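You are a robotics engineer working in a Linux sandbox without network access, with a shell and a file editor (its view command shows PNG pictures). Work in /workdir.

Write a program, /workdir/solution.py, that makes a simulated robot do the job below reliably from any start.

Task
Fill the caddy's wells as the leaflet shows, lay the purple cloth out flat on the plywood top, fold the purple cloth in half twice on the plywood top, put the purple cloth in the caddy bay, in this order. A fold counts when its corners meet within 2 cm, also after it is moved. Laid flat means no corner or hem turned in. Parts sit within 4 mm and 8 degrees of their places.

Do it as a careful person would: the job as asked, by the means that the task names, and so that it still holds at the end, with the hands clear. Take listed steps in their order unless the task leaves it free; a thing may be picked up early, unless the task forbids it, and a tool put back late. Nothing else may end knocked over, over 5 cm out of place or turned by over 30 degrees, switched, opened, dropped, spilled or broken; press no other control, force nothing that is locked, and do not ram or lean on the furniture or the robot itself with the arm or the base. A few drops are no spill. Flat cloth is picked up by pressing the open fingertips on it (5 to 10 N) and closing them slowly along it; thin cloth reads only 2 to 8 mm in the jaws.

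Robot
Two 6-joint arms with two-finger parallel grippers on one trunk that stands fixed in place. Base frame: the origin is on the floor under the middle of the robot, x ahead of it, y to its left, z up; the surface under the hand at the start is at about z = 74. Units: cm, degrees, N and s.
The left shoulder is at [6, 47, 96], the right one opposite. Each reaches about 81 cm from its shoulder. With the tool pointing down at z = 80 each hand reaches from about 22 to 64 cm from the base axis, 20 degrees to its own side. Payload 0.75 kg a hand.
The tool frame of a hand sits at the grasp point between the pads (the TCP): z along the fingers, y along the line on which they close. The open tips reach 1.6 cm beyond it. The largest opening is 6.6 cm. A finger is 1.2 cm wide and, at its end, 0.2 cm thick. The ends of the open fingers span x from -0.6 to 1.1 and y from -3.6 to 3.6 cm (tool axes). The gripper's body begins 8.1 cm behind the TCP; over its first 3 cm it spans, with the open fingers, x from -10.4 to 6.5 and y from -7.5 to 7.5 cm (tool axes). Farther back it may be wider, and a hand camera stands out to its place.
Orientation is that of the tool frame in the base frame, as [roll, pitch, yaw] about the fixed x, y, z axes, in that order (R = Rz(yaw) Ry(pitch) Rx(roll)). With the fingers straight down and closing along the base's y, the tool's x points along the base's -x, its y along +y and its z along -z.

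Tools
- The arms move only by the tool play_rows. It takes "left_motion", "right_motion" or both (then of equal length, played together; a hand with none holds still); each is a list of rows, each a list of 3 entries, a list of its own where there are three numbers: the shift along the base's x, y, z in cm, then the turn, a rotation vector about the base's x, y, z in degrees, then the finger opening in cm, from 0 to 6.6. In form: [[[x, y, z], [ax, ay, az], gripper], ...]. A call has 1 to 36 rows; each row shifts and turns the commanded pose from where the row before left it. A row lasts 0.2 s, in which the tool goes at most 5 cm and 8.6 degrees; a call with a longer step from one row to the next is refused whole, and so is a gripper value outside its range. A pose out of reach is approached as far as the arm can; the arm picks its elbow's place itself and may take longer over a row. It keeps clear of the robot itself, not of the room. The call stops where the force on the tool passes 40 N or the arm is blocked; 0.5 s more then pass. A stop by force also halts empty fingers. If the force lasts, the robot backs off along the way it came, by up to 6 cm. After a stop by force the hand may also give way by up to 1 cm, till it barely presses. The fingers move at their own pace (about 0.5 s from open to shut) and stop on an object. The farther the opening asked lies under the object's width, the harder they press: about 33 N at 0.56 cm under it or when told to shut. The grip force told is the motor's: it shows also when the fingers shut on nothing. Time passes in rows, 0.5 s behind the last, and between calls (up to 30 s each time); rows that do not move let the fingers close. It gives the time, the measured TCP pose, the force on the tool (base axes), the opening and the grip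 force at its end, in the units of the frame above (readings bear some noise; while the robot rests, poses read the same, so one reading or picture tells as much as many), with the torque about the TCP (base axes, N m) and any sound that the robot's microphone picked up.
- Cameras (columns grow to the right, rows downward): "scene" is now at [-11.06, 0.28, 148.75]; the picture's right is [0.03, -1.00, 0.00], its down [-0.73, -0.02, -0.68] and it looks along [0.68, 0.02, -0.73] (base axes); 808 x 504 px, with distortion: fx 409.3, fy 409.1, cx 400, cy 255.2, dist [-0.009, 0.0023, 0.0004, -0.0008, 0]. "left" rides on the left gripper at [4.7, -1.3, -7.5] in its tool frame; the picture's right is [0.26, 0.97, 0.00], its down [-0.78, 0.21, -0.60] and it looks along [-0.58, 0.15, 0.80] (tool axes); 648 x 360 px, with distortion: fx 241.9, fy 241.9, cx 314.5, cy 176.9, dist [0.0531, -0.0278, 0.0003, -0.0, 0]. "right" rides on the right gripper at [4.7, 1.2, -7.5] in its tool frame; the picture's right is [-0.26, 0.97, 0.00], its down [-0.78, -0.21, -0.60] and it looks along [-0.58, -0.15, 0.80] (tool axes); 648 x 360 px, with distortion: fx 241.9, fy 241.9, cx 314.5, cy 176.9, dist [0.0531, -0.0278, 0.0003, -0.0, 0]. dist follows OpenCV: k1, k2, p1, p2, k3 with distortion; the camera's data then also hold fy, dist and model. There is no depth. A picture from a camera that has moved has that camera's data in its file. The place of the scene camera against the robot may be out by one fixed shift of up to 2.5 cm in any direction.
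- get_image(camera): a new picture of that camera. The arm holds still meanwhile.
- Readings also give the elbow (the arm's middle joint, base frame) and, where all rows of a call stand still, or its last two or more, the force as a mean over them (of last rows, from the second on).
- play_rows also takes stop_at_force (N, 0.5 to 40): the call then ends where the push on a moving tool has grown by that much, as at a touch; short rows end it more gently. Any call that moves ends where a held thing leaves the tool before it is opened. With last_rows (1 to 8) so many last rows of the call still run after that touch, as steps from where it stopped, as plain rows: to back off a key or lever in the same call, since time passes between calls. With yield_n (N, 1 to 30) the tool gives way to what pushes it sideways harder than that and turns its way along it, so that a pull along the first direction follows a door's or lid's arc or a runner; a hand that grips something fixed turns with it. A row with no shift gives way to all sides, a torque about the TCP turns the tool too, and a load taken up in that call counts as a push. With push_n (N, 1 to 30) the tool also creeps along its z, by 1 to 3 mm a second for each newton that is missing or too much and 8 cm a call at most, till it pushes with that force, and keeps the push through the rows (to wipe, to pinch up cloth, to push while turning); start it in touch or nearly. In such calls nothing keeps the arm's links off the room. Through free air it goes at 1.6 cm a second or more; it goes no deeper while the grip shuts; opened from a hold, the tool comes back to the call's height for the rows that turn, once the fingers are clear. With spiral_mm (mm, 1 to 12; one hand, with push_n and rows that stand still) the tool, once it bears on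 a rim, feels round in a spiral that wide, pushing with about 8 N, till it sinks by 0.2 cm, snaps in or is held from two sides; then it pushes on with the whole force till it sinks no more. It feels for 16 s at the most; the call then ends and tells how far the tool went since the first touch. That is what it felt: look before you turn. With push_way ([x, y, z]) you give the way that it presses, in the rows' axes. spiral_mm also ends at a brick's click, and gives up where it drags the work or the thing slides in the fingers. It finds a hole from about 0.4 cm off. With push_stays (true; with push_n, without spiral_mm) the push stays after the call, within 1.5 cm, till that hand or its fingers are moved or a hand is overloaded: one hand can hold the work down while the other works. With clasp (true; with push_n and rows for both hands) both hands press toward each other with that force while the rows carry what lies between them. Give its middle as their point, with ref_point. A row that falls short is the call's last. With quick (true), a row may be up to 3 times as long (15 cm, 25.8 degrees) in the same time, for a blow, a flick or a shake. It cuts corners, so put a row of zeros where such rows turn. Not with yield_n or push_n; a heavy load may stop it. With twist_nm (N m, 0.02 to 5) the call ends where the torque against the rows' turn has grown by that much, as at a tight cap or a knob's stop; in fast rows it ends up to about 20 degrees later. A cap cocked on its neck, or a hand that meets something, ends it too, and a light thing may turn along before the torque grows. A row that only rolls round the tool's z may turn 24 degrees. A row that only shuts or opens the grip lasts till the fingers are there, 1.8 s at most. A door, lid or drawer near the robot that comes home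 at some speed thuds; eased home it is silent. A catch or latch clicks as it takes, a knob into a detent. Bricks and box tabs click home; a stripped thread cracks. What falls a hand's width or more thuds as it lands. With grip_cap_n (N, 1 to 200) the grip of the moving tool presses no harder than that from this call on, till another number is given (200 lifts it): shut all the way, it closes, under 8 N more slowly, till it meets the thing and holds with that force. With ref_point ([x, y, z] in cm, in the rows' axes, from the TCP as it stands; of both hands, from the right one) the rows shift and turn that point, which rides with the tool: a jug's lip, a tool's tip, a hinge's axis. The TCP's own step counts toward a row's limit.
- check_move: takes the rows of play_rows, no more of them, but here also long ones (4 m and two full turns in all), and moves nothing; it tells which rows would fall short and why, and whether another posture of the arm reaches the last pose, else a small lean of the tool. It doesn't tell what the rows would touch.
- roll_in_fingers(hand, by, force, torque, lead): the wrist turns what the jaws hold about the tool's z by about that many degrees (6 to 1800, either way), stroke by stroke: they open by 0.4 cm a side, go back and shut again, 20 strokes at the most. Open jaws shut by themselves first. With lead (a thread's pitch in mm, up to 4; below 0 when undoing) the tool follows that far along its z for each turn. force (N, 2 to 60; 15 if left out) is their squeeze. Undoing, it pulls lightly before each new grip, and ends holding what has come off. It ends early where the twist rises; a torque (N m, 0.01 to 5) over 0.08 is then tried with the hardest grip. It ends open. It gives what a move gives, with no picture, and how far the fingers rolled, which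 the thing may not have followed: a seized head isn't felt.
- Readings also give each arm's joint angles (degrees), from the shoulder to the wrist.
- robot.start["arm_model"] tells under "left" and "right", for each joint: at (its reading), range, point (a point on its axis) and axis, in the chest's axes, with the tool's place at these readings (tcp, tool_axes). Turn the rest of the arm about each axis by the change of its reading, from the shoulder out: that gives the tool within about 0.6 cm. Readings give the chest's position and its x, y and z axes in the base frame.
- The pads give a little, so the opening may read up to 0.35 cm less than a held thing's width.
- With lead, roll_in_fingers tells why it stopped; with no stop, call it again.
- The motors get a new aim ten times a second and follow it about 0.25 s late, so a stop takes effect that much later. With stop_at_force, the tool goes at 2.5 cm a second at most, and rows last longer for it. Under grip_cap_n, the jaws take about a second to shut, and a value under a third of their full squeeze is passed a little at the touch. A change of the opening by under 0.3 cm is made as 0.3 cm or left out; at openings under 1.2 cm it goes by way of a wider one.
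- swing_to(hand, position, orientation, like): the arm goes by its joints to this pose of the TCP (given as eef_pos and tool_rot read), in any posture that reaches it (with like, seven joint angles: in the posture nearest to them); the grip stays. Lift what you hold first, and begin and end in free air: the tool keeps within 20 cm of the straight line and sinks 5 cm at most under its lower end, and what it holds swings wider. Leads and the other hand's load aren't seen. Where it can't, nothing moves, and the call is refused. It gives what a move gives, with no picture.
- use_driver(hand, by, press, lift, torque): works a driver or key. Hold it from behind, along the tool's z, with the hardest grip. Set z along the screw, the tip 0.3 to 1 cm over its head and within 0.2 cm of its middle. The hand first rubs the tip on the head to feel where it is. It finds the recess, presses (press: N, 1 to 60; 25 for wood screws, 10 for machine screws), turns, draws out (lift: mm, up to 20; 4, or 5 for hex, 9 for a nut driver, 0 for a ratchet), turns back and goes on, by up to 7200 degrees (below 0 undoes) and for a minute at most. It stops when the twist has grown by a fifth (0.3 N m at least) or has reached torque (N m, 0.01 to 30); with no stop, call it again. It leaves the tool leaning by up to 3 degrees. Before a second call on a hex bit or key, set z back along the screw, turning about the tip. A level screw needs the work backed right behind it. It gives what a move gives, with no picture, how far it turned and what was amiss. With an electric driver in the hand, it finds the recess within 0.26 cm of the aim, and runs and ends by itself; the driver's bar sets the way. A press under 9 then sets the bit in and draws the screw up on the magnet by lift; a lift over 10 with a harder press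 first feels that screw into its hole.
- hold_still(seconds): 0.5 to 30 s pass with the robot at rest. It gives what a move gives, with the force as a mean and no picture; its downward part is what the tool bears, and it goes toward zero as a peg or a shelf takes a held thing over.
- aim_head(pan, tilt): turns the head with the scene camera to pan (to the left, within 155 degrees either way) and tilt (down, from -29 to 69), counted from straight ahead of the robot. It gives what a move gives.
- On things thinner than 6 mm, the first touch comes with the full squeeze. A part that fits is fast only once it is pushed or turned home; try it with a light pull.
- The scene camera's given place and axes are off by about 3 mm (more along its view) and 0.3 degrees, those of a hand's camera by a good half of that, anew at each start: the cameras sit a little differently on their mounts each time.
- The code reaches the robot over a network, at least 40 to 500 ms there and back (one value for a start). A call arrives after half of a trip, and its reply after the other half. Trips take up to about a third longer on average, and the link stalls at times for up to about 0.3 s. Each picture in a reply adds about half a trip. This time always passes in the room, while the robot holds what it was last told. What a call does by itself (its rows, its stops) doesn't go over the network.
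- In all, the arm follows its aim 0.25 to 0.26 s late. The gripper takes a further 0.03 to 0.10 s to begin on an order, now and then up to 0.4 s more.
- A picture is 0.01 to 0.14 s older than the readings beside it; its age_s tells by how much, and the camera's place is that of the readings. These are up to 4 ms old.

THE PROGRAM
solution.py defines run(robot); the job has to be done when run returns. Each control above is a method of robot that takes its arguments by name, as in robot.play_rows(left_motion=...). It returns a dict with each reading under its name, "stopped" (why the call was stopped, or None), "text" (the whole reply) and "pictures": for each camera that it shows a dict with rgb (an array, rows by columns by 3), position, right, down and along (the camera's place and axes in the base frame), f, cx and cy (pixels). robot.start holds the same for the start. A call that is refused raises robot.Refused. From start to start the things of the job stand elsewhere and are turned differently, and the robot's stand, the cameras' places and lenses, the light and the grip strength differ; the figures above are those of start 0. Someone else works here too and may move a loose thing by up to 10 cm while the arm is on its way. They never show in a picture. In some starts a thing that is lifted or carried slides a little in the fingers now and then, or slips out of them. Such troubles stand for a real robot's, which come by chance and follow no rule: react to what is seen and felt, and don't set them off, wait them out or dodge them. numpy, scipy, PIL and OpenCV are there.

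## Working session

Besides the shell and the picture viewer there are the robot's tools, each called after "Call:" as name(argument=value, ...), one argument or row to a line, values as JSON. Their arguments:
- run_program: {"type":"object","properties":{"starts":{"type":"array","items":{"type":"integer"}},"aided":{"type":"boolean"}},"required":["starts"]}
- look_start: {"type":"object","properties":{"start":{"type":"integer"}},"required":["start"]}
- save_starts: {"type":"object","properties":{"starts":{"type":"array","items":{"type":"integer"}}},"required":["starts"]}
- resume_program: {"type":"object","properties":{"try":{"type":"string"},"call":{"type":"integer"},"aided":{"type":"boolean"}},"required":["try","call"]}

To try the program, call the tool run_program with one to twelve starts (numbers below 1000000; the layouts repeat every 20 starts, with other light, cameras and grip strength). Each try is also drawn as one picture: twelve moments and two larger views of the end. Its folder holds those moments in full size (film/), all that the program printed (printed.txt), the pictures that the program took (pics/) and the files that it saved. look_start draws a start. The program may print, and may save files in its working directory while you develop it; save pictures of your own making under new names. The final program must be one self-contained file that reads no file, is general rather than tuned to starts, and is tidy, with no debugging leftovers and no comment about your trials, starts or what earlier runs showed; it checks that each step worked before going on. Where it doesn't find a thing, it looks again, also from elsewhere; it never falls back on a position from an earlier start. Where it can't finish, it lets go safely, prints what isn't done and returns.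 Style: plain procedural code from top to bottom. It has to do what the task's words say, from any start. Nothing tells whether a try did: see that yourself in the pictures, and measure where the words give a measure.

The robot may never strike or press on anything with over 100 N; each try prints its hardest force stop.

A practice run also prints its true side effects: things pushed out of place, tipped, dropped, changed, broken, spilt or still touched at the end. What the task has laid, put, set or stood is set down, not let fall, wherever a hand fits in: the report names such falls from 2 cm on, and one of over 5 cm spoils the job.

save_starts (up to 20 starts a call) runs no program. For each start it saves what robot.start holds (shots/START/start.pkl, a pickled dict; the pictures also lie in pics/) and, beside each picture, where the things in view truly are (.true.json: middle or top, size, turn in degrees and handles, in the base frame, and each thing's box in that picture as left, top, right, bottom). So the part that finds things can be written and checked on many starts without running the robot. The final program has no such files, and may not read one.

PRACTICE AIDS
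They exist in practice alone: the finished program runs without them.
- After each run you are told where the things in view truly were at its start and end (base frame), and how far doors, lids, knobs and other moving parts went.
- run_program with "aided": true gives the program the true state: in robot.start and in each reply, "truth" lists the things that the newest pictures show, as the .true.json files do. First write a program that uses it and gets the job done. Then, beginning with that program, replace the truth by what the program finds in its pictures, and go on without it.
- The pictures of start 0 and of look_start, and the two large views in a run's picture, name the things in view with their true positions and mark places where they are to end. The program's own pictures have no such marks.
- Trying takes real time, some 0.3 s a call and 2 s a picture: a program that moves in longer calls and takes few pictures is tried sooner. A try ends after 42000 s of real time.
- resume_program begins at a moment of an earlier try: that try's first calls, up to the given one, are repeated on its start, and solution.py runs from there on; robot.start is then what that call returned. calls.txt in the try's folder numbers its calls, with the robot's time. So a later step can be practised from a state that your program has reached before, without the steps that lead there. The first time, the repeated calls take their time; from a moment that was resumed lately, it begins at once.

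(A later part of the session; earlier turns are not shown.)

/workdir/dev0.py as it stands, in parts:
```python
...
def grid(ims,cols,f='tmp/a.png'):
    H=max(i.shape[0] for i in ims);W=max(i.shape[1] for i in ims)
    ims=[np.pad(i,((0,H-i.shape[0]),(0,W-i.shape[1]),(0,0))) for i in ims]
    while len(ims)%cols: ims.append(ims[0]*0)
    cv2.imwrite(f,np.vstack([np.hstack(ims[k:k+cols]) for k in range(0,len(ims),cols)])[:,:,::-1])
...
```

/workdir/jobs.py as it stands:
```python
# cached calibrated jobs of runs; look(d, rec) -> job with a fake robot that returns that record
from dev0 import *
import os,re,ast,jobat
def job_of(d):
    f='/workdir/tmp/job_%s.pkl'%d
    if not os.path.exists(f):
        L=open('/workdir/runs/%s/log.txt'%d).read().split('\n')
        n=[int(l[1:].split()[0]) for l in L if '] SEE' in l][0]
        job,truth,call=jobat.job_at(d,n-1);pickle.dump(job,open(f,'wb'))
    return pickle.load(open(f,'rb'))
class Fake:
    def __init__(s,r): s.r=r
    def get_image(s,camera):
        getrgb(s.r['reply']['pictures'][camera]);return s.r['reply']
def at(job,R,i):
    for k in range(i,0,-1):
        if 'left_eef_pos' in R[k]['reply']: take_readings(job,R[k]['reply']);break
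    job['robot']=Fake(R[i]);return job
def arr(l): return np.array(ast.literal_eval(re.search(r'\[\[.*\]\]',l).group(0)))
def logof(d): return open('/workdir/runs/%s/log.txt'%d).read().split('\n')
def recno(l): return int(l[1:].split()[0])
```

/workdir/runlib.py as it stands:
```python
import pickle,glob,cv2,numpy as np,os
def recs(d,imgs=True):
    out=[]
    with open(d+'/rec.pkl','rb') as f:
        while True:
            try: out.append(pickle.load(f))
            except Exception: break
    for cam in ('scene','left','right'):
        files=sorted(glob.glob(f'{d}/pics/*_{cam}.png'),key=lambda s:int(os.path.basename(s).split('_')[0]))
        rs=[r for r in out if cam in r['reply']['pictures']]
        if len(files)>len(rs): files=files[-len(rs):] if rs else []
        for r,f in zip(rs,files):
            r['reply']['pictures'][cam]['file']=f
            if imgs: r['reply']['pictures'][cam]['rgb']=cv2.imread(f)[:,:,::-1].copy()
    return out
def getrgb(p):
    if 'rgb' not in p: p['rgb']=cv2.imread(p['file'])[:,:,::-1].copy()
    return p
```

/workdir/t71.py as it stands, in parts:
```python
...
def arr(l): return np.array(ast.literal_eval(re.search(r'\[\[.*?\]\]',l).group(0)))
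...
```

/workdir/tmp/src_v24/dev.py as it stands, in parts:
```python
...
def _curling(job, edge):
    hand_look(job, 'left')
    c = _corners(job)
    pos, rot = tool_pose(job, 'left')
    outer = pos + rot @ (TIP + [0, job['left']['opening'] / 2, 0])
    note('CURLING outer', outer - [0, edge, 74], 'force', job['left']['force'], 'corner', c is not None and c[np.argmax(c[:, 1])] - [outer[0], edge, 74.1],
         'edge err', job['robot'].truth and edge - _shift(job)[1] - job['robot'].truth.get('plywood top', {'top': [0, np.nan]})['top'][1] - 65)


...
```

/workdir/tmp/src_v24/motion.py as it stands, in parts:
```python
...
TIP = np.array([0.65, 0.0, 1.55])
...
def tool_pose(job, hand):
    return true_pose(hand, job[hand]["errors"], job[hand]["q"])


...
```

```bash
cd /workdir && cat t122.py t123.py t126.py; (python3 -c "
from jobs import *
for s in (220,222,223,224,226,230): job_of('066_start%d'%s)" & python3 -c "
from jobs import *
for s in (231,232,233,236,239,227): job_of('066_start%d'%s)"; wait); python3 t122.py 066
```

```text
# packet after fold 2: measured size, notch, true gaps
from jobs import *
import glob
exec(open('t121.py').read().split('ims=[]')[0].split('import glob')[1])
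ims=[]
for d in sorted(sum([glob.glob('runs/%s_start*'%r) for r in sys.argv[1:]],[])):
    d=d[5:]
    if not os.path.exists('tmp/job_%s.pkl'%d): continue
    job=job_of(d);R=recs('runs/'+d,False);L=logof(d);box=None
    for l in L:
        if '] box (' in l: box=eval(l[l.index('box')+4:l.rindex(')')+1],{'array':np.array,'np':np});i=recno(l)
        if 'GAPS fold2' in l and box is not None and box[2][1]<22:
            c4=arr(l);D=np.linalg.norm(c4[:,None]-c4,axis=2).max();E=np.linalg.norm((c4[:,None]-c4)[...,:2],axis=2).max()
            at(job,R,i);outline,seen,cam=outline_in_hand(job,'left');m,yaw,size=box
            c=m+turned(size/2*[1,-1],yaw);n=notch(outline,c,yaw+135)
            print(d,'gap %.1f/%.1f'%(D,E),'span',np.ptp(c4,axis=0).round(1),'size',size.round(1),'notch %.2f %.1f'%n)
            im=top_view(cam,cam['rgb'],(m[0]-10,m[0]+10),(m[1]-10,m[1]+10),74.3,.08)[0][::-1,::-1].copy()
            im=np.clip(im*(170/max(np.percentile(im.mean(2),80),1)),0,255).astype(np.uint8)
            cv2.putText(im,'%s %.1f/%.1f'%(d[-3:],D,E),(3,12),0,.42,(255,255,255),1);ims.append(im)
grid(ims,6)
# the last hand picture (packet in the bay)
from jobs import *
import glob
ims=[]
for d in sorted(sum([glob.glob('runs/%s_start*'%r) for r in sys.argv[1:]],[])):
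    d=d[5:]
    if not os.path.exists('tmp/job_%s.pkl'%d): continue
    job=job_of(d);R=recs('runs/'+d,False);L=logof(d);box=None;tops=[]
    for l in L:
        if 'GAPS fold2' in l or 'GAPS end' in l or 'GAPS turned' in l: tops.append(l.split()[-1])
        if '] box (' in l: box=eval(l[l.index('box')+4:l.rindex(')')+1],{'array':np.array,'np':np});i=recno(l)
    if not any('in bay' in l for l in L): continue
    at(job,R,i);outline,seen,cam=outline_in_hand(job,'left');m,yaw,size=box
    im=top_view(cam,cam['rgb'],(m[0]-10,m[0]+10),(m[1]-10,m[1]+10),74.7,.08)[0][::-1,::-1].copy()
    im=np.clip(im*(150/max(np.percentile(im.mean(2),80),1)),0,255).astype(np.uint8)
    cv2.putText(im,'%s %s'%(d[-3:],' '.join(tops[-4:])),(3,12),0,.42,(255,255,255),1);ims.append(im)
grid(ims,6)
# shift of the strip's right corners: shoved -> open -> shut -> arc -> laid, and the result
import re,ast,glob,sys,numpy as np
from t71 import arr
for d in sorted(sum([glob.glob('runs/%s_start*'%r) for r in sys.argv[1:]],[])):
    L=open(d+'/log.txt').read().split('\n');S=[];on=False
    for l in L:
        if 'GAPS fold1' in l: on=True;S=[]
        if not on: continue
        if 'GAPS shoved' in l: c=arr(l);o=np.argsort(c[:,1]);S=[c]
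        m=re.search(r'FLAPS (open|shut|arc 2|laid 2) left tip (\[.*?\]) hold ([\d.]+) (.*) top',l)
        if m and S: S.append(np.array([ast.literal_eval(v) for k,v in re.findall(r'([A-D])(\[.*?\])',m[4])])+[*ast.literal_eval(m[2])[:2],74.1])
        if 'GAPS fold2' in l and len(S)>=5:
            c=arr(l);on=False
            print(d[-3:],'right',' '.join('%5.1f'%(s[o[:2],1].mean()-S[0][o[:2],1].mean()) for s in S[1:]+[c]),'| x %.1f'%(c[o[:2],0].mean()-S[0][o[:2],0].mean()),'| upper beyond lower %.1f'%(c[o[:2],1].mean()-c[o[2:],1].mean()))
066_start220 gap 0.9/0.5 span [0.5 0.2 0.9] size [15.3 15.2] notch 0.00 3.6
066_start222 gap 1.9/0.9 span [0.5 0.9 1.8] size [15.3 15.2] notch 0.00 3.5
066_start223 gap 1.7/1.6 span [1.3 1.3 0.4] size [15.7 15.7] notch 0.00 3.8
066_start224 gap 1.9/1.2 span [0.6 1.1 1.5] size [15.3 15.3] notch 0.00 3.5
066_start226 gap 1.0/1.0 span [0.7 1.  0.5] size [15.3 15.6] notch 0.02 1.0
066_start230 gap 1.5/0.8 span [0.7 0.6 1.4] size [15.5 15.1] notch 0.00 3.6
066_start231 gap 1.3/0.8 span [0.6 0.5 1.1] size [15.9 15.6] notch 0.00 3.5
066_start232 gap 0.9/0.6 span [0.3 0.6 0.7] size [15.6 15.3] notch 0.00 3.7
066_start233 gap 1.6/1.2 span [1.  1.1 1. ] size [15.3 15.6] notch 0.00 3.6
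066_start236 gap 0.7/0.7 span [0.6 0.6 0.4] size [15.6 15.7] notch 0.05 1.7
066_start239 gap 1.8/0.8 span [0.4 0.7 1.7] size [15.6 15.1] notch 0.00 3.5
```

View /workdir/tmp/a.png

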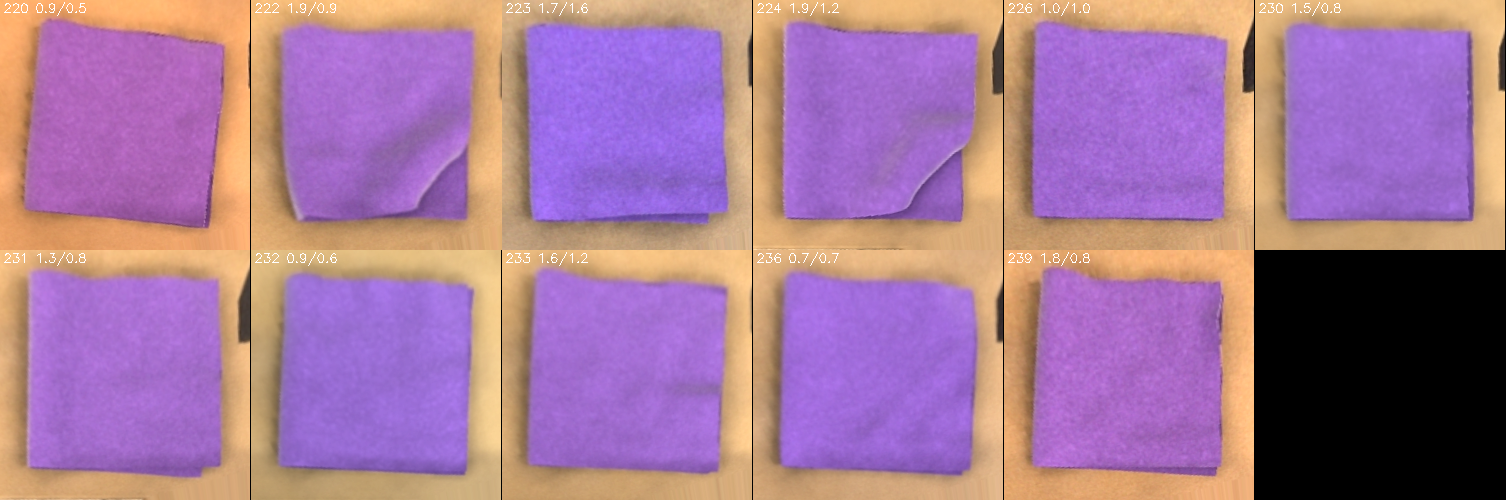

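```bash
cd /workdir && cat > t129.py <<'E'
import glob,sys,re
for d in sorted(sum([glob.glob('runs/%s_start*'%r) for r in sys.argv[1:]],[])):
    L=open(d+'/log.txt').read().split('\n')
    k=[i for i,l in enumerate(L) if 'GAPS fold2' in l]
    if not k: continue
    k=k[-1];j=[i for i,l in enumerate(L[:k]) if 'GAPS fold1' in l][-1]
    print(d[-3:],L[k].split()[-1])
    for l in L[j:k]:
        if re.search(r'easiest|overhang|FLAPS (shut|laid 2)',l): print('    ',re.sub(r'np.float64','',l)[:200])
E
python3 t129.py 066; cat t125.py
```

```text
220 75.4
     [200 446 604] overhang 2.11 -5.08 seen 2.01
     [207 461 631] overhang 2.36 -5.15 seen 2.09
     [214 477 655] overhang 2.41 -5.4 seen 2.09
     [214 477 655] easiest 2.5 (2.5, 70, 10)
     [223 488 667] FLAPS shut left tip [38.1, 65.8, 74.6] hold 0.22 A[4.9, 1.0, 0.5] B[4.6, 1.7, 0.0] C[5.1, -27.7, 0.0] D[5.3, -27.8, 0.4] top 75.4
     [232 502 706] FLAPS laid 2 left tip [35.6, 39.1, 75.6] hold 0.21 A[4.8, -1.0, 0.6] B[4.7, -1.3, 1.3] C[5.0, -1.0, 0.0] D[5.2, -1.1, 0.4] top 76.5
222 76.7
     [540 1029 1411] overhang 2.1 -0.49 seen 2.16
     [540 1029 1411] easiest 8.0 (8.0, 55, 20)
     [549 1038 1421] FLAPS shut left tip [37.0, 74.8, 74.5] hold 0.23 A[5.4, -27.1, 0.9] B[5.6, 0.2, 0.2] C[5.1, 1.2, -0.3] D[5.2, -27.5, 0.0] top 75.5
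     [558 1052 1456] FLAPS laid 2 left tip [36.8, 47.9, 75.5] hold 0.23 A[5.4, -0.4, 1.0] B[5.7, -0.7, 1.9] C[5.2, -1.1, 2.9] D[5.1, -0.8, 0.0] top 77.0
223 75.7
     [233 505 674] overhang 1.96 0.21 seen 1.86
     [233 505 674] easiest 5.0 (5.0, 65, 20)
     [242 516 687] FLAPS shut left tip [36.8, 70.1, 74.5] hold 0.24 A[4.6, -27.5, 0.1] B[4.2, -28.2, 0.0] C[5.2, 1.6, 0.2] D[5.5, 1.4, 0.5] top 75.6
     [251 530 729] FLAPS laid 2 left tip [37.1, 43.3, 75.7] hold 0.24 A[4.4, -0.8, 0.1] B[4.1, -1.5, 0.0] C[5.0, -1.7, 2.6] D[5.2, -2.1, 1.6] top 77.1
224 76.4
     [232 466 665] overhang 1.81 -1.63 seen 1.67
     [232 466 665] easiest 5.0 (5.0, 65, 20)
     [241 475 676] FLAPS shut left tip [39.0, 70.1, 74.7] hold 0.24 A[4.4, 2.0, 0.3] B[4.8, -27.9, 0.0] C[5.1, -28.0, 0.5] D[4.3, 1.3, 0.4] top 75.9
     [250 489 711] FLAPS laid 2 left tip [38.2, 42.9, 75.7] hold 0.24 A[4.6, -1.4, 2.6] B[4.9, -0.6, 0.0] C[5.2, -0.7, 0.4] D[4.8, -1.2, 2.0] top 76.9
226 75.8
     [250 612 817] overhang 2.17 -1.04 seen 1.99
     [250 612 817] easiest 0.0 (0.0, 75, 0)
     [259 626 832] FLAPS shut left tip [36.7, 55.3, 74.6] hold 0.24 A[5.0, 1.9, -0.2] B[5.5, 2.0, 0.1] C[5.8, -27.8, 0.3] D[5.5, -27.6, 0.0] top 75.3
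     [268 642 875] FLAPS laid 2 left tip [36.4, 28.8, 75.8] hold 0.24 A[4.9, -1.4, 3.0] B[5.3, -1.8, 2.2] C[5.5, -1.4, 0.3] D[5.3, -1.2, 0.0] top 77.3
230 75.6
     [344 799 1098] overhang 2.11 -0.06 seen 2.0
     [344 799 1098] easiest 2.0 (2.0, 75, 20)
     [353 811 1111] FLAPS shut left tip [37.7, 64.7, 74.6] hold 0.23 A[4.9, 0.9, 0.0] B[5.2, -28.1, 0.0] C[5.6, -28.0, 0.5] D[5.2, 0.2, 0.2] top 75.5
     [362 827 1146] FLAPS laid 2 left tip [37.7, 38.1, 75.7] hold 0.23 A[4.8, -0.6, 3.0] B[5.1, -1.7, 0.1] C[5.5, -1.6, 0.6] D[5.3, -0.8, 2.0] top 77.1
231 76.0
     [247 502 703] overhang 2.09 -1.25 seen 1.95
     [247 502 703] easiest 4.5 (4.5, 60, 0)
     [256 512 714] FLAPS shut left tip [37.8, 70.3, 74.6] hold 0.22 A[5.0, -28.0, 0.1] B[5.4, 1.6, -0.4] C[5.5, 1.2, 0.8] D[5.2, -27.7, 0.4] top 75.6
     [265 524 754] FLAPS laid 2 left tip [37.2, 43.4, 75.5] hold 0.22 A[5.1, -1.2, 0.0] B[5.7, -1.4, 2.5] C[5.5, -1.6, 1.3] D[5.1, -1.3, 0.4] top 77.0
232 75.4
     [215 453 640] overhang 1.94 -2.5 seen 2.2
     [215 453 640] easiest 0.0 (0.0, 75, 0)
     [224 463 652] FLAPS shut left tip [38.1, 58.2, 74.6] hold 0.26 A[5.4, 0.4, 0.2] B[5.4, -28.0, 0.6] C[5.2, -28.1, 0.0] D[5.4, 0.8, 0.0] top 75.4
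     [233 476 687] FLAPS laid 2 left tip [36.9, 31.4, 75.7] hold 0.22 A[5.1, -1.2, 0.6] B[5.4, -1.3, 0.5] C[5.1, -1.3, 0.0] D[5.3, -1.0, 1.5] top 76.4
233 75.8
     [388 843 1142] overhang 2.04 -2.86 seen 1.66
     [388 843 1142] easiest 1.0 (1.0, 75, 10)
     [397 854 1153] FLAPS shut left tip [38.0, 59.5, 74.7] hold 0.23 A[5.0, -27.8, 0.5] B[5.2, 1.4, 0.0] C[4.2, 1.6, 0.0] D[5.3, -27.9, 0.0] top 75.1
     [406 867 1186] FLAPS laid 2 left tip [36.6, 32.9, 75.5] hold 0.23 A[5.1, -1.2, 0.4] B[5.2, -2.2, 1.5] C[4.3, -1.7, 2.8] D[5.3, -1.3, 0.0] top 77.1
236 75.6
     [250 572 825] overhang 1.86 -2.36 seen 1.72
     [250 572 825] easiest 5.0 (5.0, 65, 20)
     [259 583 838] FLAPS shut left tip [37.5, 71.5, 74.6] hold 0.25 A[4.6, -27.8, 0.4] B[4.1, -28.0, 0.3] C[4.3, 1.5, 0.2] D[4.4, 0.2, 1.6] top 75.7
     [268 597 874] FLAPS laid 2 left tip [36.5, 44.5, 75.6] hold 0.25 A[4.4, -1.0, 0.5] B[3.9, -1.2, 0.4] C[4.2, -0.6, 3.2] D[4.4, -1.3, 1.0] top 77.3
239 76.6
     [267 560 790] overhang 2.07 -2.69 seen 2.02
     [267 560 790] easiest 5.0 (5.0, 65, 20)
     [277 572 803] FLAPS shut left tip [37.7, 69.5, 74.5] hold 0.26 A[4.7, 1.1, -0.1] B[5.1, -28.2, 0.0] C[4.9, -27.7, 0.6] D[4.8, 0.2, 0.4] top 75.5
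     [286 585 850] FLAPS laid 2 left tip [36.7, 42.4, 75.7] hold 0.22 A[4.9, -0.6, 2.0] B[4.9, -1.1, 0.0] C[4.6, -0.7, 0.7] D[5.1, -0.3, 1.2] top 76.6
# all scene crops of the arc + final hand view from above, one row a run
import sys,cv2,numpy as np
from runlib import *
from dev0 import *
ims=[];N=9
for d in sys.argv[1:]:
    R=recs('runs/'+d,False);L=open('runs/'+d+'/log.txt').read().split('\n');row=[];u=None
    ks=[(int(l[1:].split()[0]),'scene') for l in L if 'FLAPS arc' in l or 'FLAPS laid 2' in l][-(N-1):]+[(len(R)-1,'left')]
    for k,cam in ks:
        while cam not in R[k]['reply']['pictures']: k-=1
        p=R[k]['reply']['pictures'][cam];getrgb(p);im=p['rgb']
        if cam=='scene':
            t=[t for t in R[k]['reply']['truth'] if t['name']=='purple cloth'][0];c=camera_of(p)
            if u is None: u=project(c,np.array([t['centre']]))[0].astype(int)
            im=cv2.resize(im[max(u[1]-50,0):u[1]+35,max(u[0]-55,0):u[0]+55],(330,255),interpolation=cv2.INTER_CUBIC)
        else: im=cv2.resize(im[:170,200:420],(330,255))
        row.append(np.clip(im*(190/np.percentile(im.mean(2),90)),0,255).astype(np.uint8))
    ims+=row+[row[0]*0]*(-len(row)%5)
    for l in L:
        if 'FLAPS arc' in l or 'laid 2' in l or 'GAPS fold2' in l or 'STOPPED' in l or 'GAPS end' in l: print(l[:200])
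grid(ims,5)
```

```bash
cd /workdir && cat > t130.py <<'E'
# transport: how far each layer's corner stands out beyond the bottom one's, stage by stage
import re,ast,glob,sys,numpy as np
from t71 import arr
rows=[]
for d in sorted(sum([glob.glob('runs/%s_start*'%r) for r in sys.argv[1:]],[])):
    L=open(d+'/log.txt').read().split('\n')
    k=[i for i,l in enumerate(L) if 'GAPS fold2' in l]
    if not k: continue
    k=k[-1];j=[i for i,l in enumerate(L[:k]) if 'GAPS fold1' in l][-1]
    f=arr(L[j]);o=np.argsort(f[:,1])
    flat=arr([l for l in L[:j] if 'GAPS flat' in l][-1])
    # bottom: right end, far at flat? take the order by z at fold1
    r=sorted(o[:2],key=lambda i:-flat[i,0]);l_=sorted(o[2:],key=lambda i:flat[i,0]);order=r+l_
    out={};c=arr(L[k]);out['table']=-(c[order,1]-c[order[0],1])
    for l in L[k+1:]:
        m=re.search(r'GAPS (turned|shoved|bay|end)',l)
        if m: c=arr(l);out[m[1]]=c[order,1]-c[order[0],1]
        m=re.search(r'FLAPS (open|shut|hung 3|landed 3|laid 3) left tip (\[.*?\]) hold ([\d.]+) (.*) top',l)
        if m:
            c=np.array([ast.literal_eval(v) for k_,v in re.findall(r'([A-D])(\[.*?\])',m[4])]);c[:,2]+=74.1-ast.literal_eval(m[2])[2]
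            out[m[1]]=np.hypot(c[order,1],c[order,2]);out[m[1]+'_']=c[order,1]-c[order[0],1]
        m=re.search(r'easiest .*\((.*)\)',l)
        if m: out['e']=m[1].replace('np.float64','')
    print(d[-3:],' '.join('%s %s'%(s,' '.join('%4.1f'%v for v in out[s][2:])) for s in('table','turned','shoved','open_','shut_','laid 3_','bay') if s in out),'| out of jaws',out['shut'].round(1),out['hung 3'].round(1),out['laid 3'].round(1),out['e'][-7:])
    rows.append([out[s][2:] for s in('table','turned','shoved','open_','shut_','laid 3_','bay')])
print(np.mean(rows,0).round(2).tolist())
E
python3 t130.py 064 066
```

```text
200 table  1.0  0.7 turned  0.9  0.6 shoved  0.8  0.5 open_  0.8  0.5 shut_  0.1  0.5 laid 3_ -2.0 -0.1 bay -0.2 -0.1 | out of jaws [2.2 1.4 2.7 2.6] [3.4 4.7 2.6 3.4] [2.8 2.6 2.5 2.7] , 70, 0
201 table  1.1  1.0 turned  0.9  0.9 shoved  0.9  0.8 open_  0.9  0.8 shut_  0.9  1.0 laid 3_  0.2  0.6 bay  0.4  0.7 | out of jaws [1.3 1.8 2.4 2.3] [2.5 3.7 2.6 2.2] [1.9 2.7 2.5 2.5] , 65, 0
203 table  1.6  2.7 turned  1.2  2.7 shoved  1.3  2.5 open_  1.3  2.5 shut_  0.8  2.5 laid 3_ -0.2  1.2 bay -0.3  1.4 | out of jaws [1.7 2.5 2.4 3.9] [2.9 3.1 2.7 3.4] [2.7 3.  2.8 4.1] , 60, 0
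205 table  1.2  0.9 turned  0.9  0.8 shoved  1.0  0.8 open_  1.0  0.8 shut_  0.8  0.9 laid 3_  0.1  0.6 bay  0.4  0.5 | out of jaws [1.3 1.7 2.2 2.1] [3.7 4.1 2.4 2.8] [2.2 2.7 2.6 2.7] 55, -10
207 table  3.5  2.7 turned  3.3  2.6 shoved  3.4  2.8 open_  3.4  2.8 shut_  4.0  3.2 laid 3_ -4.4 -4.5 bay -6.3 -5.9 | out of jaws [2.3 2.4 1.8 1.4] [25.9 25.9  2.   1.7] [6.9 6.9 2.5 2.3] , 60, 0
208 table  0.3  0.5 turned  0.1  0.4 shoved  0.3  0.3 open_  0.3  0.3 shut_ -0.2  0.3 laid 3_ -1.2 -0.3 bay -0.9 -0.2 | out of jaws [1.9 1.8 2.1 2.1] [3.6 3.6 1.9 2.6] [2.8 2.8 2.1 2.5] , 60, 0
209 table -0.0 -0.2 turned  0.0 -0.2 shoved -0.2 -0.1 open_ -0.2 -0.1 shut_ -0.1  0.0 laid 3_ -0.7 -0.4 bay -0.9 -0.6 | out of jaws [2.1 2.1 2.  2.1] [4.2 4.2 2.5 3. ] [2.9 2.9 2.3 2.5] , 60, 0
211 table  1.2  0.8 turned  0.9  0.7 shoved  0.9  0.7 open_  0.9  0.7 shut_  0.8  0.7 laid 3_ -0.1  0.2 bay -0.1  0.3 | out of jaws [1.3 1.6 2.  1.9] [3.1 3.4 2.4 2.8] [2.5 2.7 2.4 2.6] , 65, 0
214 table -0.3  0.1 turned -0.9  0.2 shoved -0.7  0.1 open_ -0.7  0.1 shut_ -1.2 -0.1 laid 3_ -1.8 -0.5 bay -1.1 -0.2 | out of jaws [2.3 2.5 1.7 2.3] [2.2 2.7 1.3 2.3] [2.6 2.9 1.2 2.3] , 60, 0
215 table  1.1  1.0 turned  0.6  0.9 shoved  0.7  1.0 open_  0.7  1.0 shut_  0.7  1.0 laid 3_ -0.8  0.1 bay -0.5  0.0 | out of jaws [0.8 1.  1.5 1.7] [3.9 4.4 2.3 3.6] [2.4 2.7 1.6 2.3] , 75, 0
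217 table  0.6  0.6 turned  0.3  0.4 shoved  0.4  0.4 open_  0.4  0.4 shut_  0.2  0.3 laid 3_ -0.7 -0.5 bay -0.2  0.1 | out of jaws [0.9 1.3 1.5 1.2] [2.7 3.4 1.9 1.5] [2.  2.5 1.8 1.7] , 65, 0
218 table  0.2  0.4 turned -0.1  0.3 shoved -0.1  0.2 open_ -0.1  0.2 shut_ -0.2  0.2 laid 3_ -1.0 -0.1 bay -0.9  0.0 | out of jaws [1.7 2.1 1.7 1.9] [1.7 2.8 1.6 2.2] [2.3 3.1 1.6 2.3] , 70, 0
220 table -0.2 -0.1 turned -0.3 -0.1 shoved -0.1 -0.1 open_ -0.1 -0.1 shut_ -0.4 -0.2 laid 3_ -1.4 -0.8 bay -0.9 -0.3 | out of jaws [2.1 2.1 1.8 1.9] [2.8 3.4 1.9 2. ] [2.9 2.9 1.9 2.2] , 70, 0
222 table  0.9  0.6 turned  0.7  0.6 shoved  0.6  0.5 open_  0.6  0.5 shut_  0.5  0.6 laid 3_ -0.2 -0.1 bay  0.3  0.2 | out of jaws [1.1 1.7 2.1 1.7] [3.6 4.1 2.1 1.7] [2.4 3.1 2.6 2.3] , 50, 0
223 table  1.0  1.3 turned  0.8  1.0 shoved  0.9  1.1 open_  0.9  1.1 shut_  0.7  1.2 laid 3_  0.0  0.3 bay -0.6  0.0 | out of jaws [0.8 1.4 1.7 1.9] [1.2 2.4 2.2 2.1] [0.8 3.  3.2 2.6] , 60, 0
224 table  1.0  0.8 turned  0.7  0.9 shoved  0.6  0.8 open_  0.6  0.8 shut_  0.3  0.6 laid 3_ -0.7 -0.6 bay -0.1  0.1 | out of jaws [1.4 1.6 2.1 2.3] [4.1 4.4 2.2 2.1] [2.5 2.9 2.1 2. ] , 60, 0
226 table  0.6  0.9 turned  0.4  0.8 shoved  0.4  0.8 open_  0.4  0.8 shut_  0.3  0.8 laid 3_ -1.2  0.0 bay -0.9  0.2 | out of jaws [1.2 1.2 1.7 2. ] [1.9 2.1 2.  2.5] [2.3 2.7 1.6 2.2]  75, 10
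230 table -0.4 -0.5 turned -0.6 -0.6 shoved -0.7 -0.7 open_ -0.7 -0.7 shut_ -0.9 -0.8 laid 3_ -2.4 -1.6 bay -1.6 -1.4 | out of jaws [1.4 1.7 1.3 1. ] [4.  4.2 1.6 1.7] [3.4 3.5 1.7 1.7] , 70, 0
231 table  0.5  0.4 turned  0.3  0.2 shoved  0.3  0.2 open_  0.3  0.2 shut_  0.1  0.3 laid 3_ -0.9 -0.3 bay -1.1 -0.6 | out of jaws [1.3 1.4 1.6 1.6] [2.8 3.2 1.7 1.9] [2.6 2.9 1.9 2.3] , 65, 0
232 table -0.6 -0.3 turned -0.8 -0.4 shoved -0.7 -0.4 open_ -0.7 -0.4 shut_ -0.8 -0.4 laid 3_ -1.1 -0.4 bay -1.5 -0.7 | out of jaws [2.2 2.3 1.4 1.8] [2.5 2.8 1.7 2.4] [3.  3.  1.9 2.6] , 75, 0
233 table  0.9  1.1 turned  0.7  0.9 shoved  0.6  0.9 open_  0.6  0.9 shut_  0.5  0.9 laid 3_ -0.7  0.3 bay -0.4  0.3 | out of jaws [0.5 0.8 1.3 1.4] [2.6 2.7 1.8 2.6] [2.1 2.8 1.8 2.5] , 75, 0
236 table  0.5  0.6 turned  0.3  0.5 shoved  0.2  0.5 open_  0.2  0.5 shut_  0.1  0.6 laid 3_ -0.9  0.1 bay -0.5  0.0 | out of jaws [1.1 1.3 1.7 1.7] [1.9 2.  1.6 1.9] [2.4 2.4 1.9 2.5] , 60, 0
239 table -0.0 -0.2 turned -0.2 -0.4 shoved  0.0 -0.2 open_  0.0 -0.2 shut_ -0.3 -0.5 laid 3_ -1.0 -0.9 bay -0.6 -0.7 | out of jaws [1.4 1.9 2.2 1.4] [1.8 3.  2.  1.3] [2.1 2.8 2.  1.4] , 60, 0
[[0.68, 0.69], [0.44, 0.6], [0.47, 0.58], [0.47, 0.58], [0.29, 0.59], [-1.0, -0.33], [-0.8, -0.3]]
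```

```bash
cd /workdir && cat > t131.py <<'E'
# fold 2: corner-to-corner length of the strip (lower, upper layer) stage by stage
import re,ast,glob,sys,numpy as np
from t71 import arr
for d in sorted(sum([glob.glob('runs/%s_start*'%r) for r in sys.argv[1:]],[])):
    L=open(d+'/log.txt').read().split('\n')
    k=[i for i,l in enumerate(L) if 'GAPS fold2' in l]
    if not k: continue
    k=k[-1];j=[i for i,l in enumerate(L[:k]) if 'GAPS fold1' in l][-1]
    f=arr(L[j]);o=np.argsort(f[:,1])
    flat=arr([l for l in L[:j] if 'GAPS flat' in l][-1])
    r=sorted(o[:2],key=lambda i:-flat[i,0]);l_=sorted(o[2:],key=lambda i:-flat[i,0])
    S={'flat':flat,'fold1':f}
    for l in L[j:k]:
        if 'GAPS shoved' in l: S['shoved']=arr(l)
        if '] overhang' in l: ov=l.split()[4:]
        m=re.search(r'FLAPS (open|shut) left tip (\[.*?\]) hold ([\d.]+) (.*) top',l)
        if m: S[m[1]]=np.array([ast.literal_eval(v) for k_,v in re.findall(r'([A-D])(\[.*?\])',m[4])])+[0,0,74.1]
    c=arr(L[k])
    print(d[-3:],' | '.join('%s %.1f %.1f z %4.1f %4.1f'%(s,*np.linalg.norm((v[l_]-v[r])[:,:2],axis=1),*(v[l_,2]-74.1)) for s,v in S.items()),'| lead',(c[r,1]-c[l_,1]).round(1),'z',(c[l_,2]-74.1).round(1),ov)
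E
python3 t131.py 064 066
```

```text
200 flat 29.3 29.5 z  0.4  0.3 | fold1 29.5 29.7 z  0.6  0.0 | shoved 29.6 29.6 z  0.4 -1.0 | open 29.6 29.7 z  0.4 -1.0 | shut 29.6 29.9 z  0.5 -0.2 | lead [0.7 1.9] z [0.  1.3] ['1.84', '-1.31', 'seen', '1.65']
201 flat 28.6 29.1 z  0.2  0.1 | fold1 29.0 29.7 z  0.4  0.0 | shoved 28.9 29.6 z  0.2 -0.7 | open 28.9 29.6 z  0.2 -0.7 | shut 28.8 29.6 z  0.5 -0.2 | lead [1.  0.8] z [0.2 1. ] ['2.04', '-3.54', 'seen', '1.77']
203 flat 29.0 29.6 z  0.4  0.0 | fold1 29.1 29.7 z  0.4  0.0 | shoved 29.2 29.6 z -0.5 -0.4 | open 29.2 29.6 z -0.5 -0.4 | shut 29.0 29.5 z -0.3 -0.4 | lead [2.7 0.5] z [0.4 0.8] ['1.94', '-0.03', 'seen', '2.0']
205 flat 28.6 29.7 z  0.2  0.0 | fold1 28.6 29.6 z  0.3  0.0 | shoved 28.7 29.8 z  0.3 -0.4 | open 28.7 29.8 z  0.3 -0.4 | shut 28.3 29.5 z  0.3  0.1 | lead [0.9 1. ] z [0.  0.5] ['1.97', '0.11', 'seen', '2.02']
207 flat 28.6 29.3 z  0.7  0.2 | fold1 28.6 29.5 z  0.9  0.0 | shoved 28.6 29.6 z  0.9  0.0 | open 28.6 29.6 z  0.9  0.0 | shut 28.2 29.5 z  1.3  0.0 | lead [2.7 3.6] z [0.4 1.8] ['1.72', '-0.02', 'seen', '2.41']
208 flat 29.1 29.4 z  0.9  0.3 | fold1 29.2 29.6 z  1.0  0.0 | shoved 29.3 29.3 z  0.8 -0.9 | open 29.3 29.3 z  0.8 -0.9 | shut 29.0 29.7 z  1.6  0.1 | lead [0.5 0.4] z [0.1 1.7] ['2.02', '-1.32', 'seen', '1.89']
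209 flat 29.1 29.5 z  0.0  0.0 | fold1 29.1 29.7 z  0.2  0.0 | shoved 29.0 29.6 z  0.1 -0.2 | open 29.0 29.6 z  0.1 -0.2 | shut 28.3 29.3 z  0.1  0.0 | lead [-0.2  0.2] z [0.4 0.7] ['1.72', '-1.38', 'seen', '2.0']
211 flat 27.9 29.6 z  0.2  0.0 | fold1 28.6 29.8 z  0.7  0.0 | shoved 28.5 29.7 z  0.6 -0.2 | open 28.5 29.7 z  0.6 -0.2 | shut 28.4 29.7 z  0.8  0.1 | lead [0.8 0.9] z [0.2 0.3] ['1.89', '-1.46', 'seen', '1.99']
214 flat 28.5 29.4 z  0.3  0.4 | fold1 29.1 29.8 z  0.5  0.0 | shoved 29.1 29.2 z -0.1 -1.2 | open 29.1 29.2 z -0.1 -1.2 | shut 29.0 29.7 z  0.6 -0.2 | lead [ 0.1 -0.4] z [0.2 1.3] ['2.0', '-1.03', 'seen', '1.38']
215 flat 29.0 28.2 z  0.0  0.0 | fold1 28.9 29.3 z  0.3  0.1 | shoved 29.1 29.5 z  0.1  0.0 | open 29.1 29.5 z  0.1  0.0 | shut 29.2 29.5 z  0.5  0.1 | lead [1. 1.] z [0.4 0.6] ['1.93', '0.09', 'seen', '2.28']
217 flat 29.1 29.5 z  0.0  0.1 | fold1 29.2 29.9 z  0.2  0.0 | shoved 29.2 29.7 z  0.1 -0.4 | open 29.3 29.8 z  0.1 -0.4 | shut 29.2 29.9 z  0.2  0.1 | lead [0.6 0.4] z [0.4 1.1] ['2.06', '-1.86', 'seen', '2.16']
218 flat 27.9 29.6 z  0.2  0.2 | fold1 28.8 29.7 z  0.3  0.0 | shoved 28.9 29.5 z  0.1 -0.8 | open 28.9 29.5 z  0.1 -0.8 | shut 28.6 29.5 z  0.1 -0.5 | lead [ 0.4 -0.1] z [0.6 1.1] ['2.05', '-0.64', 'seen', '1.9']
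220 flat 28.5 29.3 z  0.1  0.1 | fold1 28.8 29.4 z  0.5  0.0 | shoved 29.0 29.4 z  0.4 -0.3 | open 29.0 29.4 z  0.4 -0.3 | shut 28.8 29.4 z  0.5  0.0 | lead [-0.1 -0.1] z [0.3 0.9] ['2.41', '-5.4', 'seen', '2.09']
222 flat 28.6 29.1 z  0.0  0.2 | fold1 28.6 29.6 z  0.3  0.0 | shoved 28.7 29.5 z  0.3 -0.4 | open 28.7 29.5 z  0.3 -0.4 | shut 27.3 28.7 z  0.2 -0.3 | lead [0.6 0.5] z [0.9 1.8] ['2.1', '-0.49', 'seen', '2.16']
223 flat 28.4 29.5 z  0.1  0.0 | fold1 28.7 29.8 z  0.3  0.0 | shoved 28.8 29.6 z  0.2 -0.7 | open 28.8 29.6 z  0.2 -0.7 | shut 28.9 29.8 z  0.5  0.2 | lead [1.3 0.4] z [0.  0.4] ['1.96', '0.21', 'seen', '1.86']
224 flat 29.2 29.5 z  0.0  0.0 | fold1 29.2 29.9 z  0.1  0.0 | shoved 29.2 29.7 z  0.1 -0.7 | open 29.2 29.7 z  0.1 -0.7 | shut 29.3 29.9 z  0.4  0.3 | lead [0.8 1.1] z [1.3 1.5] ['1.81', '-1.63', 'seen', '1.67']
226 flat 29.4 29.5 z  0.1  0.1 | fold1 29.7 29.5 z  0.3  0.0 | shoved 29.6 29.3 z -0.1 -0.6 | open 29.6 29.3 z -0.1 -0.6 | shut 29.8 29.5 z  0.1 -0.2 | lead [0.9 0.7] z [0.1 0.5] ['2.17', '-1.04', 'seen', '1.99']
230 flat 29.3 29.4 z  0.0  0.8 | fold1 29.3 29.7 z  0.2  0.0 | shoved 29.2 29.7 z  0.3 -0.3 | open 29.2 29.7 z  0.3 -0.3 | shut 28.2 29.0 z  0.2  0.0 | lead [-0.5 -0.5] z [1.1 1.4] ['2.11', '-0.06', 'seen', '2.0']
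231 flat 28.3 29.3 z  0.5  0.5 | fold1 28.9 29.6 z  0.6  0.0 | shoved 28.9 29.2 z  0.3 -0.9 | open 28.9 29.2 z  0.3 -0.9 | shut 28.9 29.6 z  0.8 -0.4 | lead [0.4 0.5] z [0.4 1.1] ['2.09', '-1.25', 'seen', '1.95']
232 flat 29.2 29.5 z  0.0  0.3 | fold1 29.1 29.5 z  0.3  0.0 | shoved 29.3 29.7 z  0.2 -0.1 | open 29.3 29.8 z  0.2 -0.1 | shut 28.4 28.9 z  0.2  0.0 | lead [-0.3 -0.5] z [0.3 0.7] ['1.94', '-2.5', 'seen', '2.2']
233 flat 28.6 29.1 z  0.0  0.3 | fold1 29.0 29.3 z  0.1  0.0 | shoved 29.2 29.3 z -0.2 -0.6 | open 29.1 29.3 z -0.2 -0.6 | shut 29.2 29.5 z  0.0  0.0 | lead [1.1 0.7] z [0.4 1. ] ['2.04', '-2.86', 'seen', '1.66']
236 flat 28.1 29.2 z  0.2  0.0 | fold1 28.0 29.2 z  0.8  0.0 | shoved 28.1 29.1 z  0.5 -0.8 | open 28.1 29.2 z  0.5 -0.8 | shut 28.0 29.5 z  1.6  0.2 | lead [0.6 0.3] z [0.1 0.4] ['1.86', '-2.36', 'seen', '1.72']
239 flat 28.6 29.5 z  0.0  0.3 | fold1 28.3 29.5 z  0.3  0.0 | shoved 28.4 29.7 z  0.4 -0.1 | open 28.4 29.7 z  0.4 -0.1 | shut 27.9 29.3 z  0.4 -0.1 | lead [-0.2 -0.5] z [1.1 1.7] ['2.07', '-2.69', 'seen', '2.02']
```

```bash
cd /workdir && cat > t132.py <<'E'
# grip of the strip: lower fingertip against the measured and the true edge; shortening
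from jobs import *
import glob
ims=[]
for d in sorted(sum([glob.glob('runs/%s_start*'%r) for r in sys.argv[1:]],[])):
    d=d[5:];L=logof(d)
    k=[i for i,l in enumerate(L) if 'GAPS fold2' in l]
    if not k: continue
    job=job_of(d);R=recs('runs/'+d,False)
    k=k[-1];j=[i for i,l in enumerate(L[:k]) if 'GAPS fold1' in l][-1]
    for l in L[:k]:
        if '] felt' in l and recno(l)<recno(L[k])-20: job['left']['errors'][8]-=0.7*np.clip(float(l.split()[-1])-.3,-.5,.5)
    f=arr(L[j]);o=np.argsort(f[:,1]);S={}
    for l in L[j:k]:
        if '] box (' in l: box=eval(l[l.index('box')+4:l.rindex(')')+1],{'array':np.array,'np':np})
        if '] overhang' in l: edge=box[0][1]+box[2][1]/2-float(l.split()[-1])
        if '] easiest' in l: e=l.split()[-2:]
        m=re.search(r'FLAPS (open|shut) left tip (\[.*?\]) hold ([\d.]+) (.*) top',l)
        if m:
            c=np.array([ast.literal_eval(v) for k_,v in re.findall(r'([A-D])(\[.*?\])',m[4])])
            at(job,R,recno(l));pos,rot=tool_pose(job,'left');low=pos+rot@(TIP+[0,job['left']['opening']/2,0])
            S[m[1]]=(c[o[2:],1].mean()-c[o[:2],1].mean(),low[1]-edge,low[2]-74,*job['left']['force'][1:],c[o[:2],1].mean()+ast.literal_eval(m[2])[1])
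            i=recno(l)
            while 'left' not in R[i]['reply']['pictures']: i-=1
            p=R[i]['reply']['pictures']['left'];getrgb(p);im=p['rgb'][70:290,190:460]
            im=np.clip(im*(190/np.percentile(im.mean(2),90)),0,255).astype(np.uint8);cv2.putText(im,d[-3:]+m[1],(3,12),0,.42,(255,255,0),1);ims.append(im)
    T=R[0]['reply']['truth'];top=[t for t in T if t['name']=='plywood top'][0]['top'][1]+65
    print(d[-3:],'short %5.2f'%(S['shut'][0]-S['open'][0]),'right end moved %4.1f'%(S['shut'][5]-S['open'][5]),'| open y %5.2f z %5.2f F %5.1f %5.1f'%S['open'][1:5],'| shut y %5.2f z %5.2f F %5.1f %5.1f'%S['shut'][1:5],e,'edge err %.2f'%(edge-job['shift'][1]-top))
grid(ims[:24],6)
E
python3 t132.py 066 064
```

```text
200 short  0.10 right end moved -0.1 | open y  0.45 z -1.89 F  11.0 -11.0 | shut y -0.05 z  0.48 F -10.0   7.3 ['75,', '20)'] edge err 0.25
201 short -0.05 right end moved  0.1 | open y  0.49 z -1.88 F  12.1 -11.9 | shut y  0.08 z  0.44 F -10.0   6.8 ['70,', '20)'] edge err 0.05
203 short -0.15 right end moved  0.5 | open y  0.51 z -1.88 F  10.9 -10.5 | shut y  0.34 z  0.82 F  -8.2  10.1 ['65,', '20)'] edge err 0.40
205 short -0.35 right end moved -0.0 | open y  0.72 z -1.98 F  14.9 -12.6 | shut y  0.25 z  0.54 F  -2.4   5.7 ['65,', '20)'] edge err -0.10
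207 short -0.25 right end moved  0.9 | open y  1.62 z -2.23 F  19.9 -16.1 | shut y  1.64 z  0.54 F   8.6   2.5 ['65,', '20)'] edge err -0.45
208 short  0.05 right end moved -0.1 | open y  0.43 z -1.90 F  12.2  -9.9 | shut y -0.00 z  0.45 F  -9.1   5.0 ['65,', '20)'] edge err 0.35
209 short -0.50 right end moved -0.1 | open y  0.70 z -1.98 F  13.2 -11.3 | shut y  0.14 z  0.39 F  -6.9   6.0 ['70,', '20)'] edge err -0.55
211 short -0.05 right end moved  0.1 | open y  0.37 z -2.01 F  12.8 -10.2 | shut y  0.09 z  0.52 F -11.4   7.5 ['60,', '0)'] edge err 0.25
214 short  0.20 right end moved  0.1 | open y  0.44 z -1.92 F  12.9 -10.2 | shut y -0.03 z  0.36 F  -9.6   7.6 ['65,', '20)'] edge err 0.65
215 short  0.05 right end moved  0.0 | open y  0.56 z -2.03 F   7.8 -10.3 | shut y  0.55 z  0.26 F   3.4   1.9 ['75,', '0)'] edge err -0.30
217 short  0.00 right end moved  0.1 | open y  0.71 z -1.99 F  11.6 -11.1 | shut y  0.69 z  0.31 F  -2.1   5.1 ['70,', '20)'] edge err 0.30
218 short -0.15 right end moved  0.0 | open y  0.43 z -1.95 F   9.7 -11.6 | shut y  0.15 z  0.42 F  -7.5   7.0 ['75,', '20)'] edge err -0.05
220 short -0.10 right end moved  0.0 | open y  0.30 z -1.84 F  10.7 -11.2 | shut y  0.13 z  0.46 F  -9.9   6.5 ['70,', '10)'] edge err -0.30
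222 short -1.10 right end moved  0.8 | open y  0.84 z -1.94 F  16.3  -9.9 | shut y  0.15 z  0.30 F  -7.0   4.2 ['55,', '20)'] edge err -0.05
223 short  0.15 right end moved -0.1 | open y  0.43 z -1.83 F  11.8 -10.5 | shut y  0.08 z  0.46 F  -9.7   8.1 ['65,', '20)'] edge err 0.40
224 short  0.15 right end moved  0.1 | open y  0.46 z -1.85 F  11.0 -10.8 | shut y  0.02 z  0.49 F  -5.5   6.2 ['65,', '20)'] edge err 0.20
226 short  0.20 right end moved -0.0 | open y  0.23 z -1.80 F   6.4 -10.0 | shut y  0.09 z  0.47 F  -5.6   5.8 ['75,', '0)'] edge err 0.15
230 short -0.85 right end moved  0.1 | open y  1.15 z -2.16 F  14.2 -14.7 | shut y  0.08 z  0.45 F  -7.1   6.4 ['75,', '20)'] edge err -0.15
231 short  0.20 right end moved  0.1 | open y  0.27 z -1.89 F  13.5  -9.1 | shut y  0.11 z  0.45 F -11.2   6.6 ['60,', '0)'] edge err 0.20
232 short -0.90 right end moved -0.0 | open y  0.90 z -2.05 F  12.2 -13.0 | shut y  0.03 z  0.43 F  -8.5   6.7 ['75,', '0)'] edge err -0.60
233 short  0.15 right end moved -0.0 | open y  0.38 z -1.93 F   8.5 -11.6 | shut y -0.08 z  0.45 F  -5.6   7.3 ['75,', '10)'] edge err 0.75
236 short  0.10 right end moved  0.1 | open y  0.46 z -1.96 F  11.1  -9.6 | shut y -0.06 z  0.41 F -10.6   7.8 ['65,', '20)'] edge err 0.55
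239 short -0.45 right end moved  0.1 | open y  0.99 z -2.07 F   8.9 -10.2 | shut y  0.30 z  0.33 F  -8.1   6.3 ['65,', '20)'] edge err -0.55
```

```bash
cd /workdir && cat > t133.py <<'E'
from jobs import *
ims=[]
for d in sys.argv[1:]:
    L=logof(d);R=recs('runs/'+d,False)
    k=[i for i,l in enumerate(L) if 'GAPS fold2' in l][-1]
    for l in L[k:]:
        m=re.search(r'FLAPS (open|shut|hung 3|landed 3|laid 3) left',l)
        if m:
            print(d[-3:],l[:200])
            i=recno(l)
            while 'left' not in R[i]['reply']['pictures']: i-=1
            p=R[i]['reply']['pictures']['left'];getrgb(p);im=cv2.resize(p['rgb'][40:300,170:470],None,fx=1.2,fy=1.2,interpolation=cv2.INTER_CUBIC)
            im=np.clip(im*(190/np.percentile(im.mean(2),90)),0,255).astype(np.uint8);cv2.putText(im,d[-3:]+m[1],(3,12),0,.42,(255,255,0),1);ims.append(im)
grid(ims,5)
E
python3 t133.py 066_start231 066_start230 066_start226
```

```text
231 [303 601 925] FLAPS open left tip [34.3, 69.3, 74.8] hold 5.96 A[-4.7, 1.8, -0.3] B[-5.5, 2.2, 1.0] C[-5.4, 2.1, 0.3] D[-4.7, 1.9, 0.3] top 76.1
231 [306 604 932] FLAPS shut left tip [34.2, 70.2, 74.7] hold 0.38 A[-4.4, 1.3, 0.0] B[-5.2, 1.4, 1.4] C[-5.0, 1.6, 0.3] D[-4.4, 1.3, 0.4] top 76.1
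231 [311 614 962] FLAPS hung 3 left tip [38.7, -12.5, 92.1] hold 0.36 A[-3.6, 3.2, 18.1] B[-5.7, 0.9, 19.4] C[-5.3, 1.6, 19.1] D[-3.9, 2.8, 18.0] top 94.1
231 [314 616 970] FLAPS landed 3 left tip [38.8, -7.5, 84.9] hold 0.36 A[-4.0, 2.8, 11.5] B[-5.5, 1.1, 12.1] C[-5.2, 1.7, 12.1] D[-4.1, 2.6, 11.3] top 87.1
231 [317 620 982] FLAPS laid 3 left tip [38.8, -0.5, 76.1] hold 0.36 A[-3.8, 2.9, 1.5] B[-5.4, 1.7, 2.8] C[-5.0, 2.3, 2.2] D[-3.7, 2.6, 1.7] top 77.9
230 [393 892 1256] FLAPS open left tip [34.4, 64.6, 74.8] hold 6.0 A[-4.9, 1.3, 1.6] B[-5.0, 2.0, -0.5] C[-5.4, 2.0, 0.0] D[-5.0, 1.3, 1.3] top 75.7
230 [396 896 1268] FLAPS shut left tip [34.4, 65.4, 74.5] hold 0.39 A[-4.8, 0.5, 1.6] B[-4.6, 1.5, -0.3] C[-5.0, 1.4, 0.3] D[-5.0, 0.6, 1.2] top 75.8
230 [401 906 1306] FLAPS hung 3 left tip [38.2, -17.4, 92.1] hold 0.39 A[-5.1, 0.3, 19.6] B[-2.9, 3.6, 15.9] C[-3.5, 3.6, 16.2] D[-5.0, 1.7, 18.4] top 93.7
230 [404 909 1317] FLAPS landed 3 left tip [38.5, -12.4, 85.0] hold 0.39 A[-5.1, -0.2, 12.5] B[-2.5, 4.3, 10.0] C[-2.9, 4.3, 10.3] D[-4.8, 2.0, 11.4] top 86.7
230 [407 913 1328] FLAPS laid 3 left tip [38.6, -5.4, 76.1] hold 0.39 A[-5.1, 0.9, 3.4] B[-3.8, 3.3, 0.8] C[-4.4, 3.3, 1.3] D[-5.0, 1.7, 2.4] top 77.7
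226 [306 735 1054] FLAPS open left tip [33.3, 54.8, 75.0] hold 5.96 A[-4.5, 2.0, 0.5] B[-4.6, 2.4, -0.1] C[-4.8, 1.6, 0.0] D[-4.6, 1.5, -0.2] top 75.8
226 [309 740 1066] FLAPS shut left tip [33.4, 55.1, 74.5] hold 0.39 A[-4.6, 1.5, 1.1] B[-4.8, 2.0, 0.2] C[-4.9, 1.2, 0.1] D[-4.7, 1.1, -0.1] top 75.8
226 [314 751 1101] FLAPS hung 3 left tip [36.8, -24.4, 91.9] hold 0.38 A[-5.1, 2.0, 18.0] B[-5.3, 2.5, 17.3] C[-5.4, 1.7, 17.0] D[-5.1, 1.6, 16.4] top 93.1
226 [317 755 1112] FLAPS landed 3 left tip [37.0, -19.4, 84.7] hold 0.38 A[-5.1, 1.7, 11.5] B[-5.3, 2.4, 11.3] C[-5.2, 2.2, 10.4] D[-4.8, 2.5, 9.4] top 86.4
226 [320 760 1125] FLAPS laid 3 left tip [37.0, -12.3, 77.4] hold 0.38 A[-5.1, 1.0, 4.5] B[-5.2, 2.2, 3.7] C[-5.0, 2.2, 2.7] D[-4.5, 2.3, 1.8] top 79.0
```

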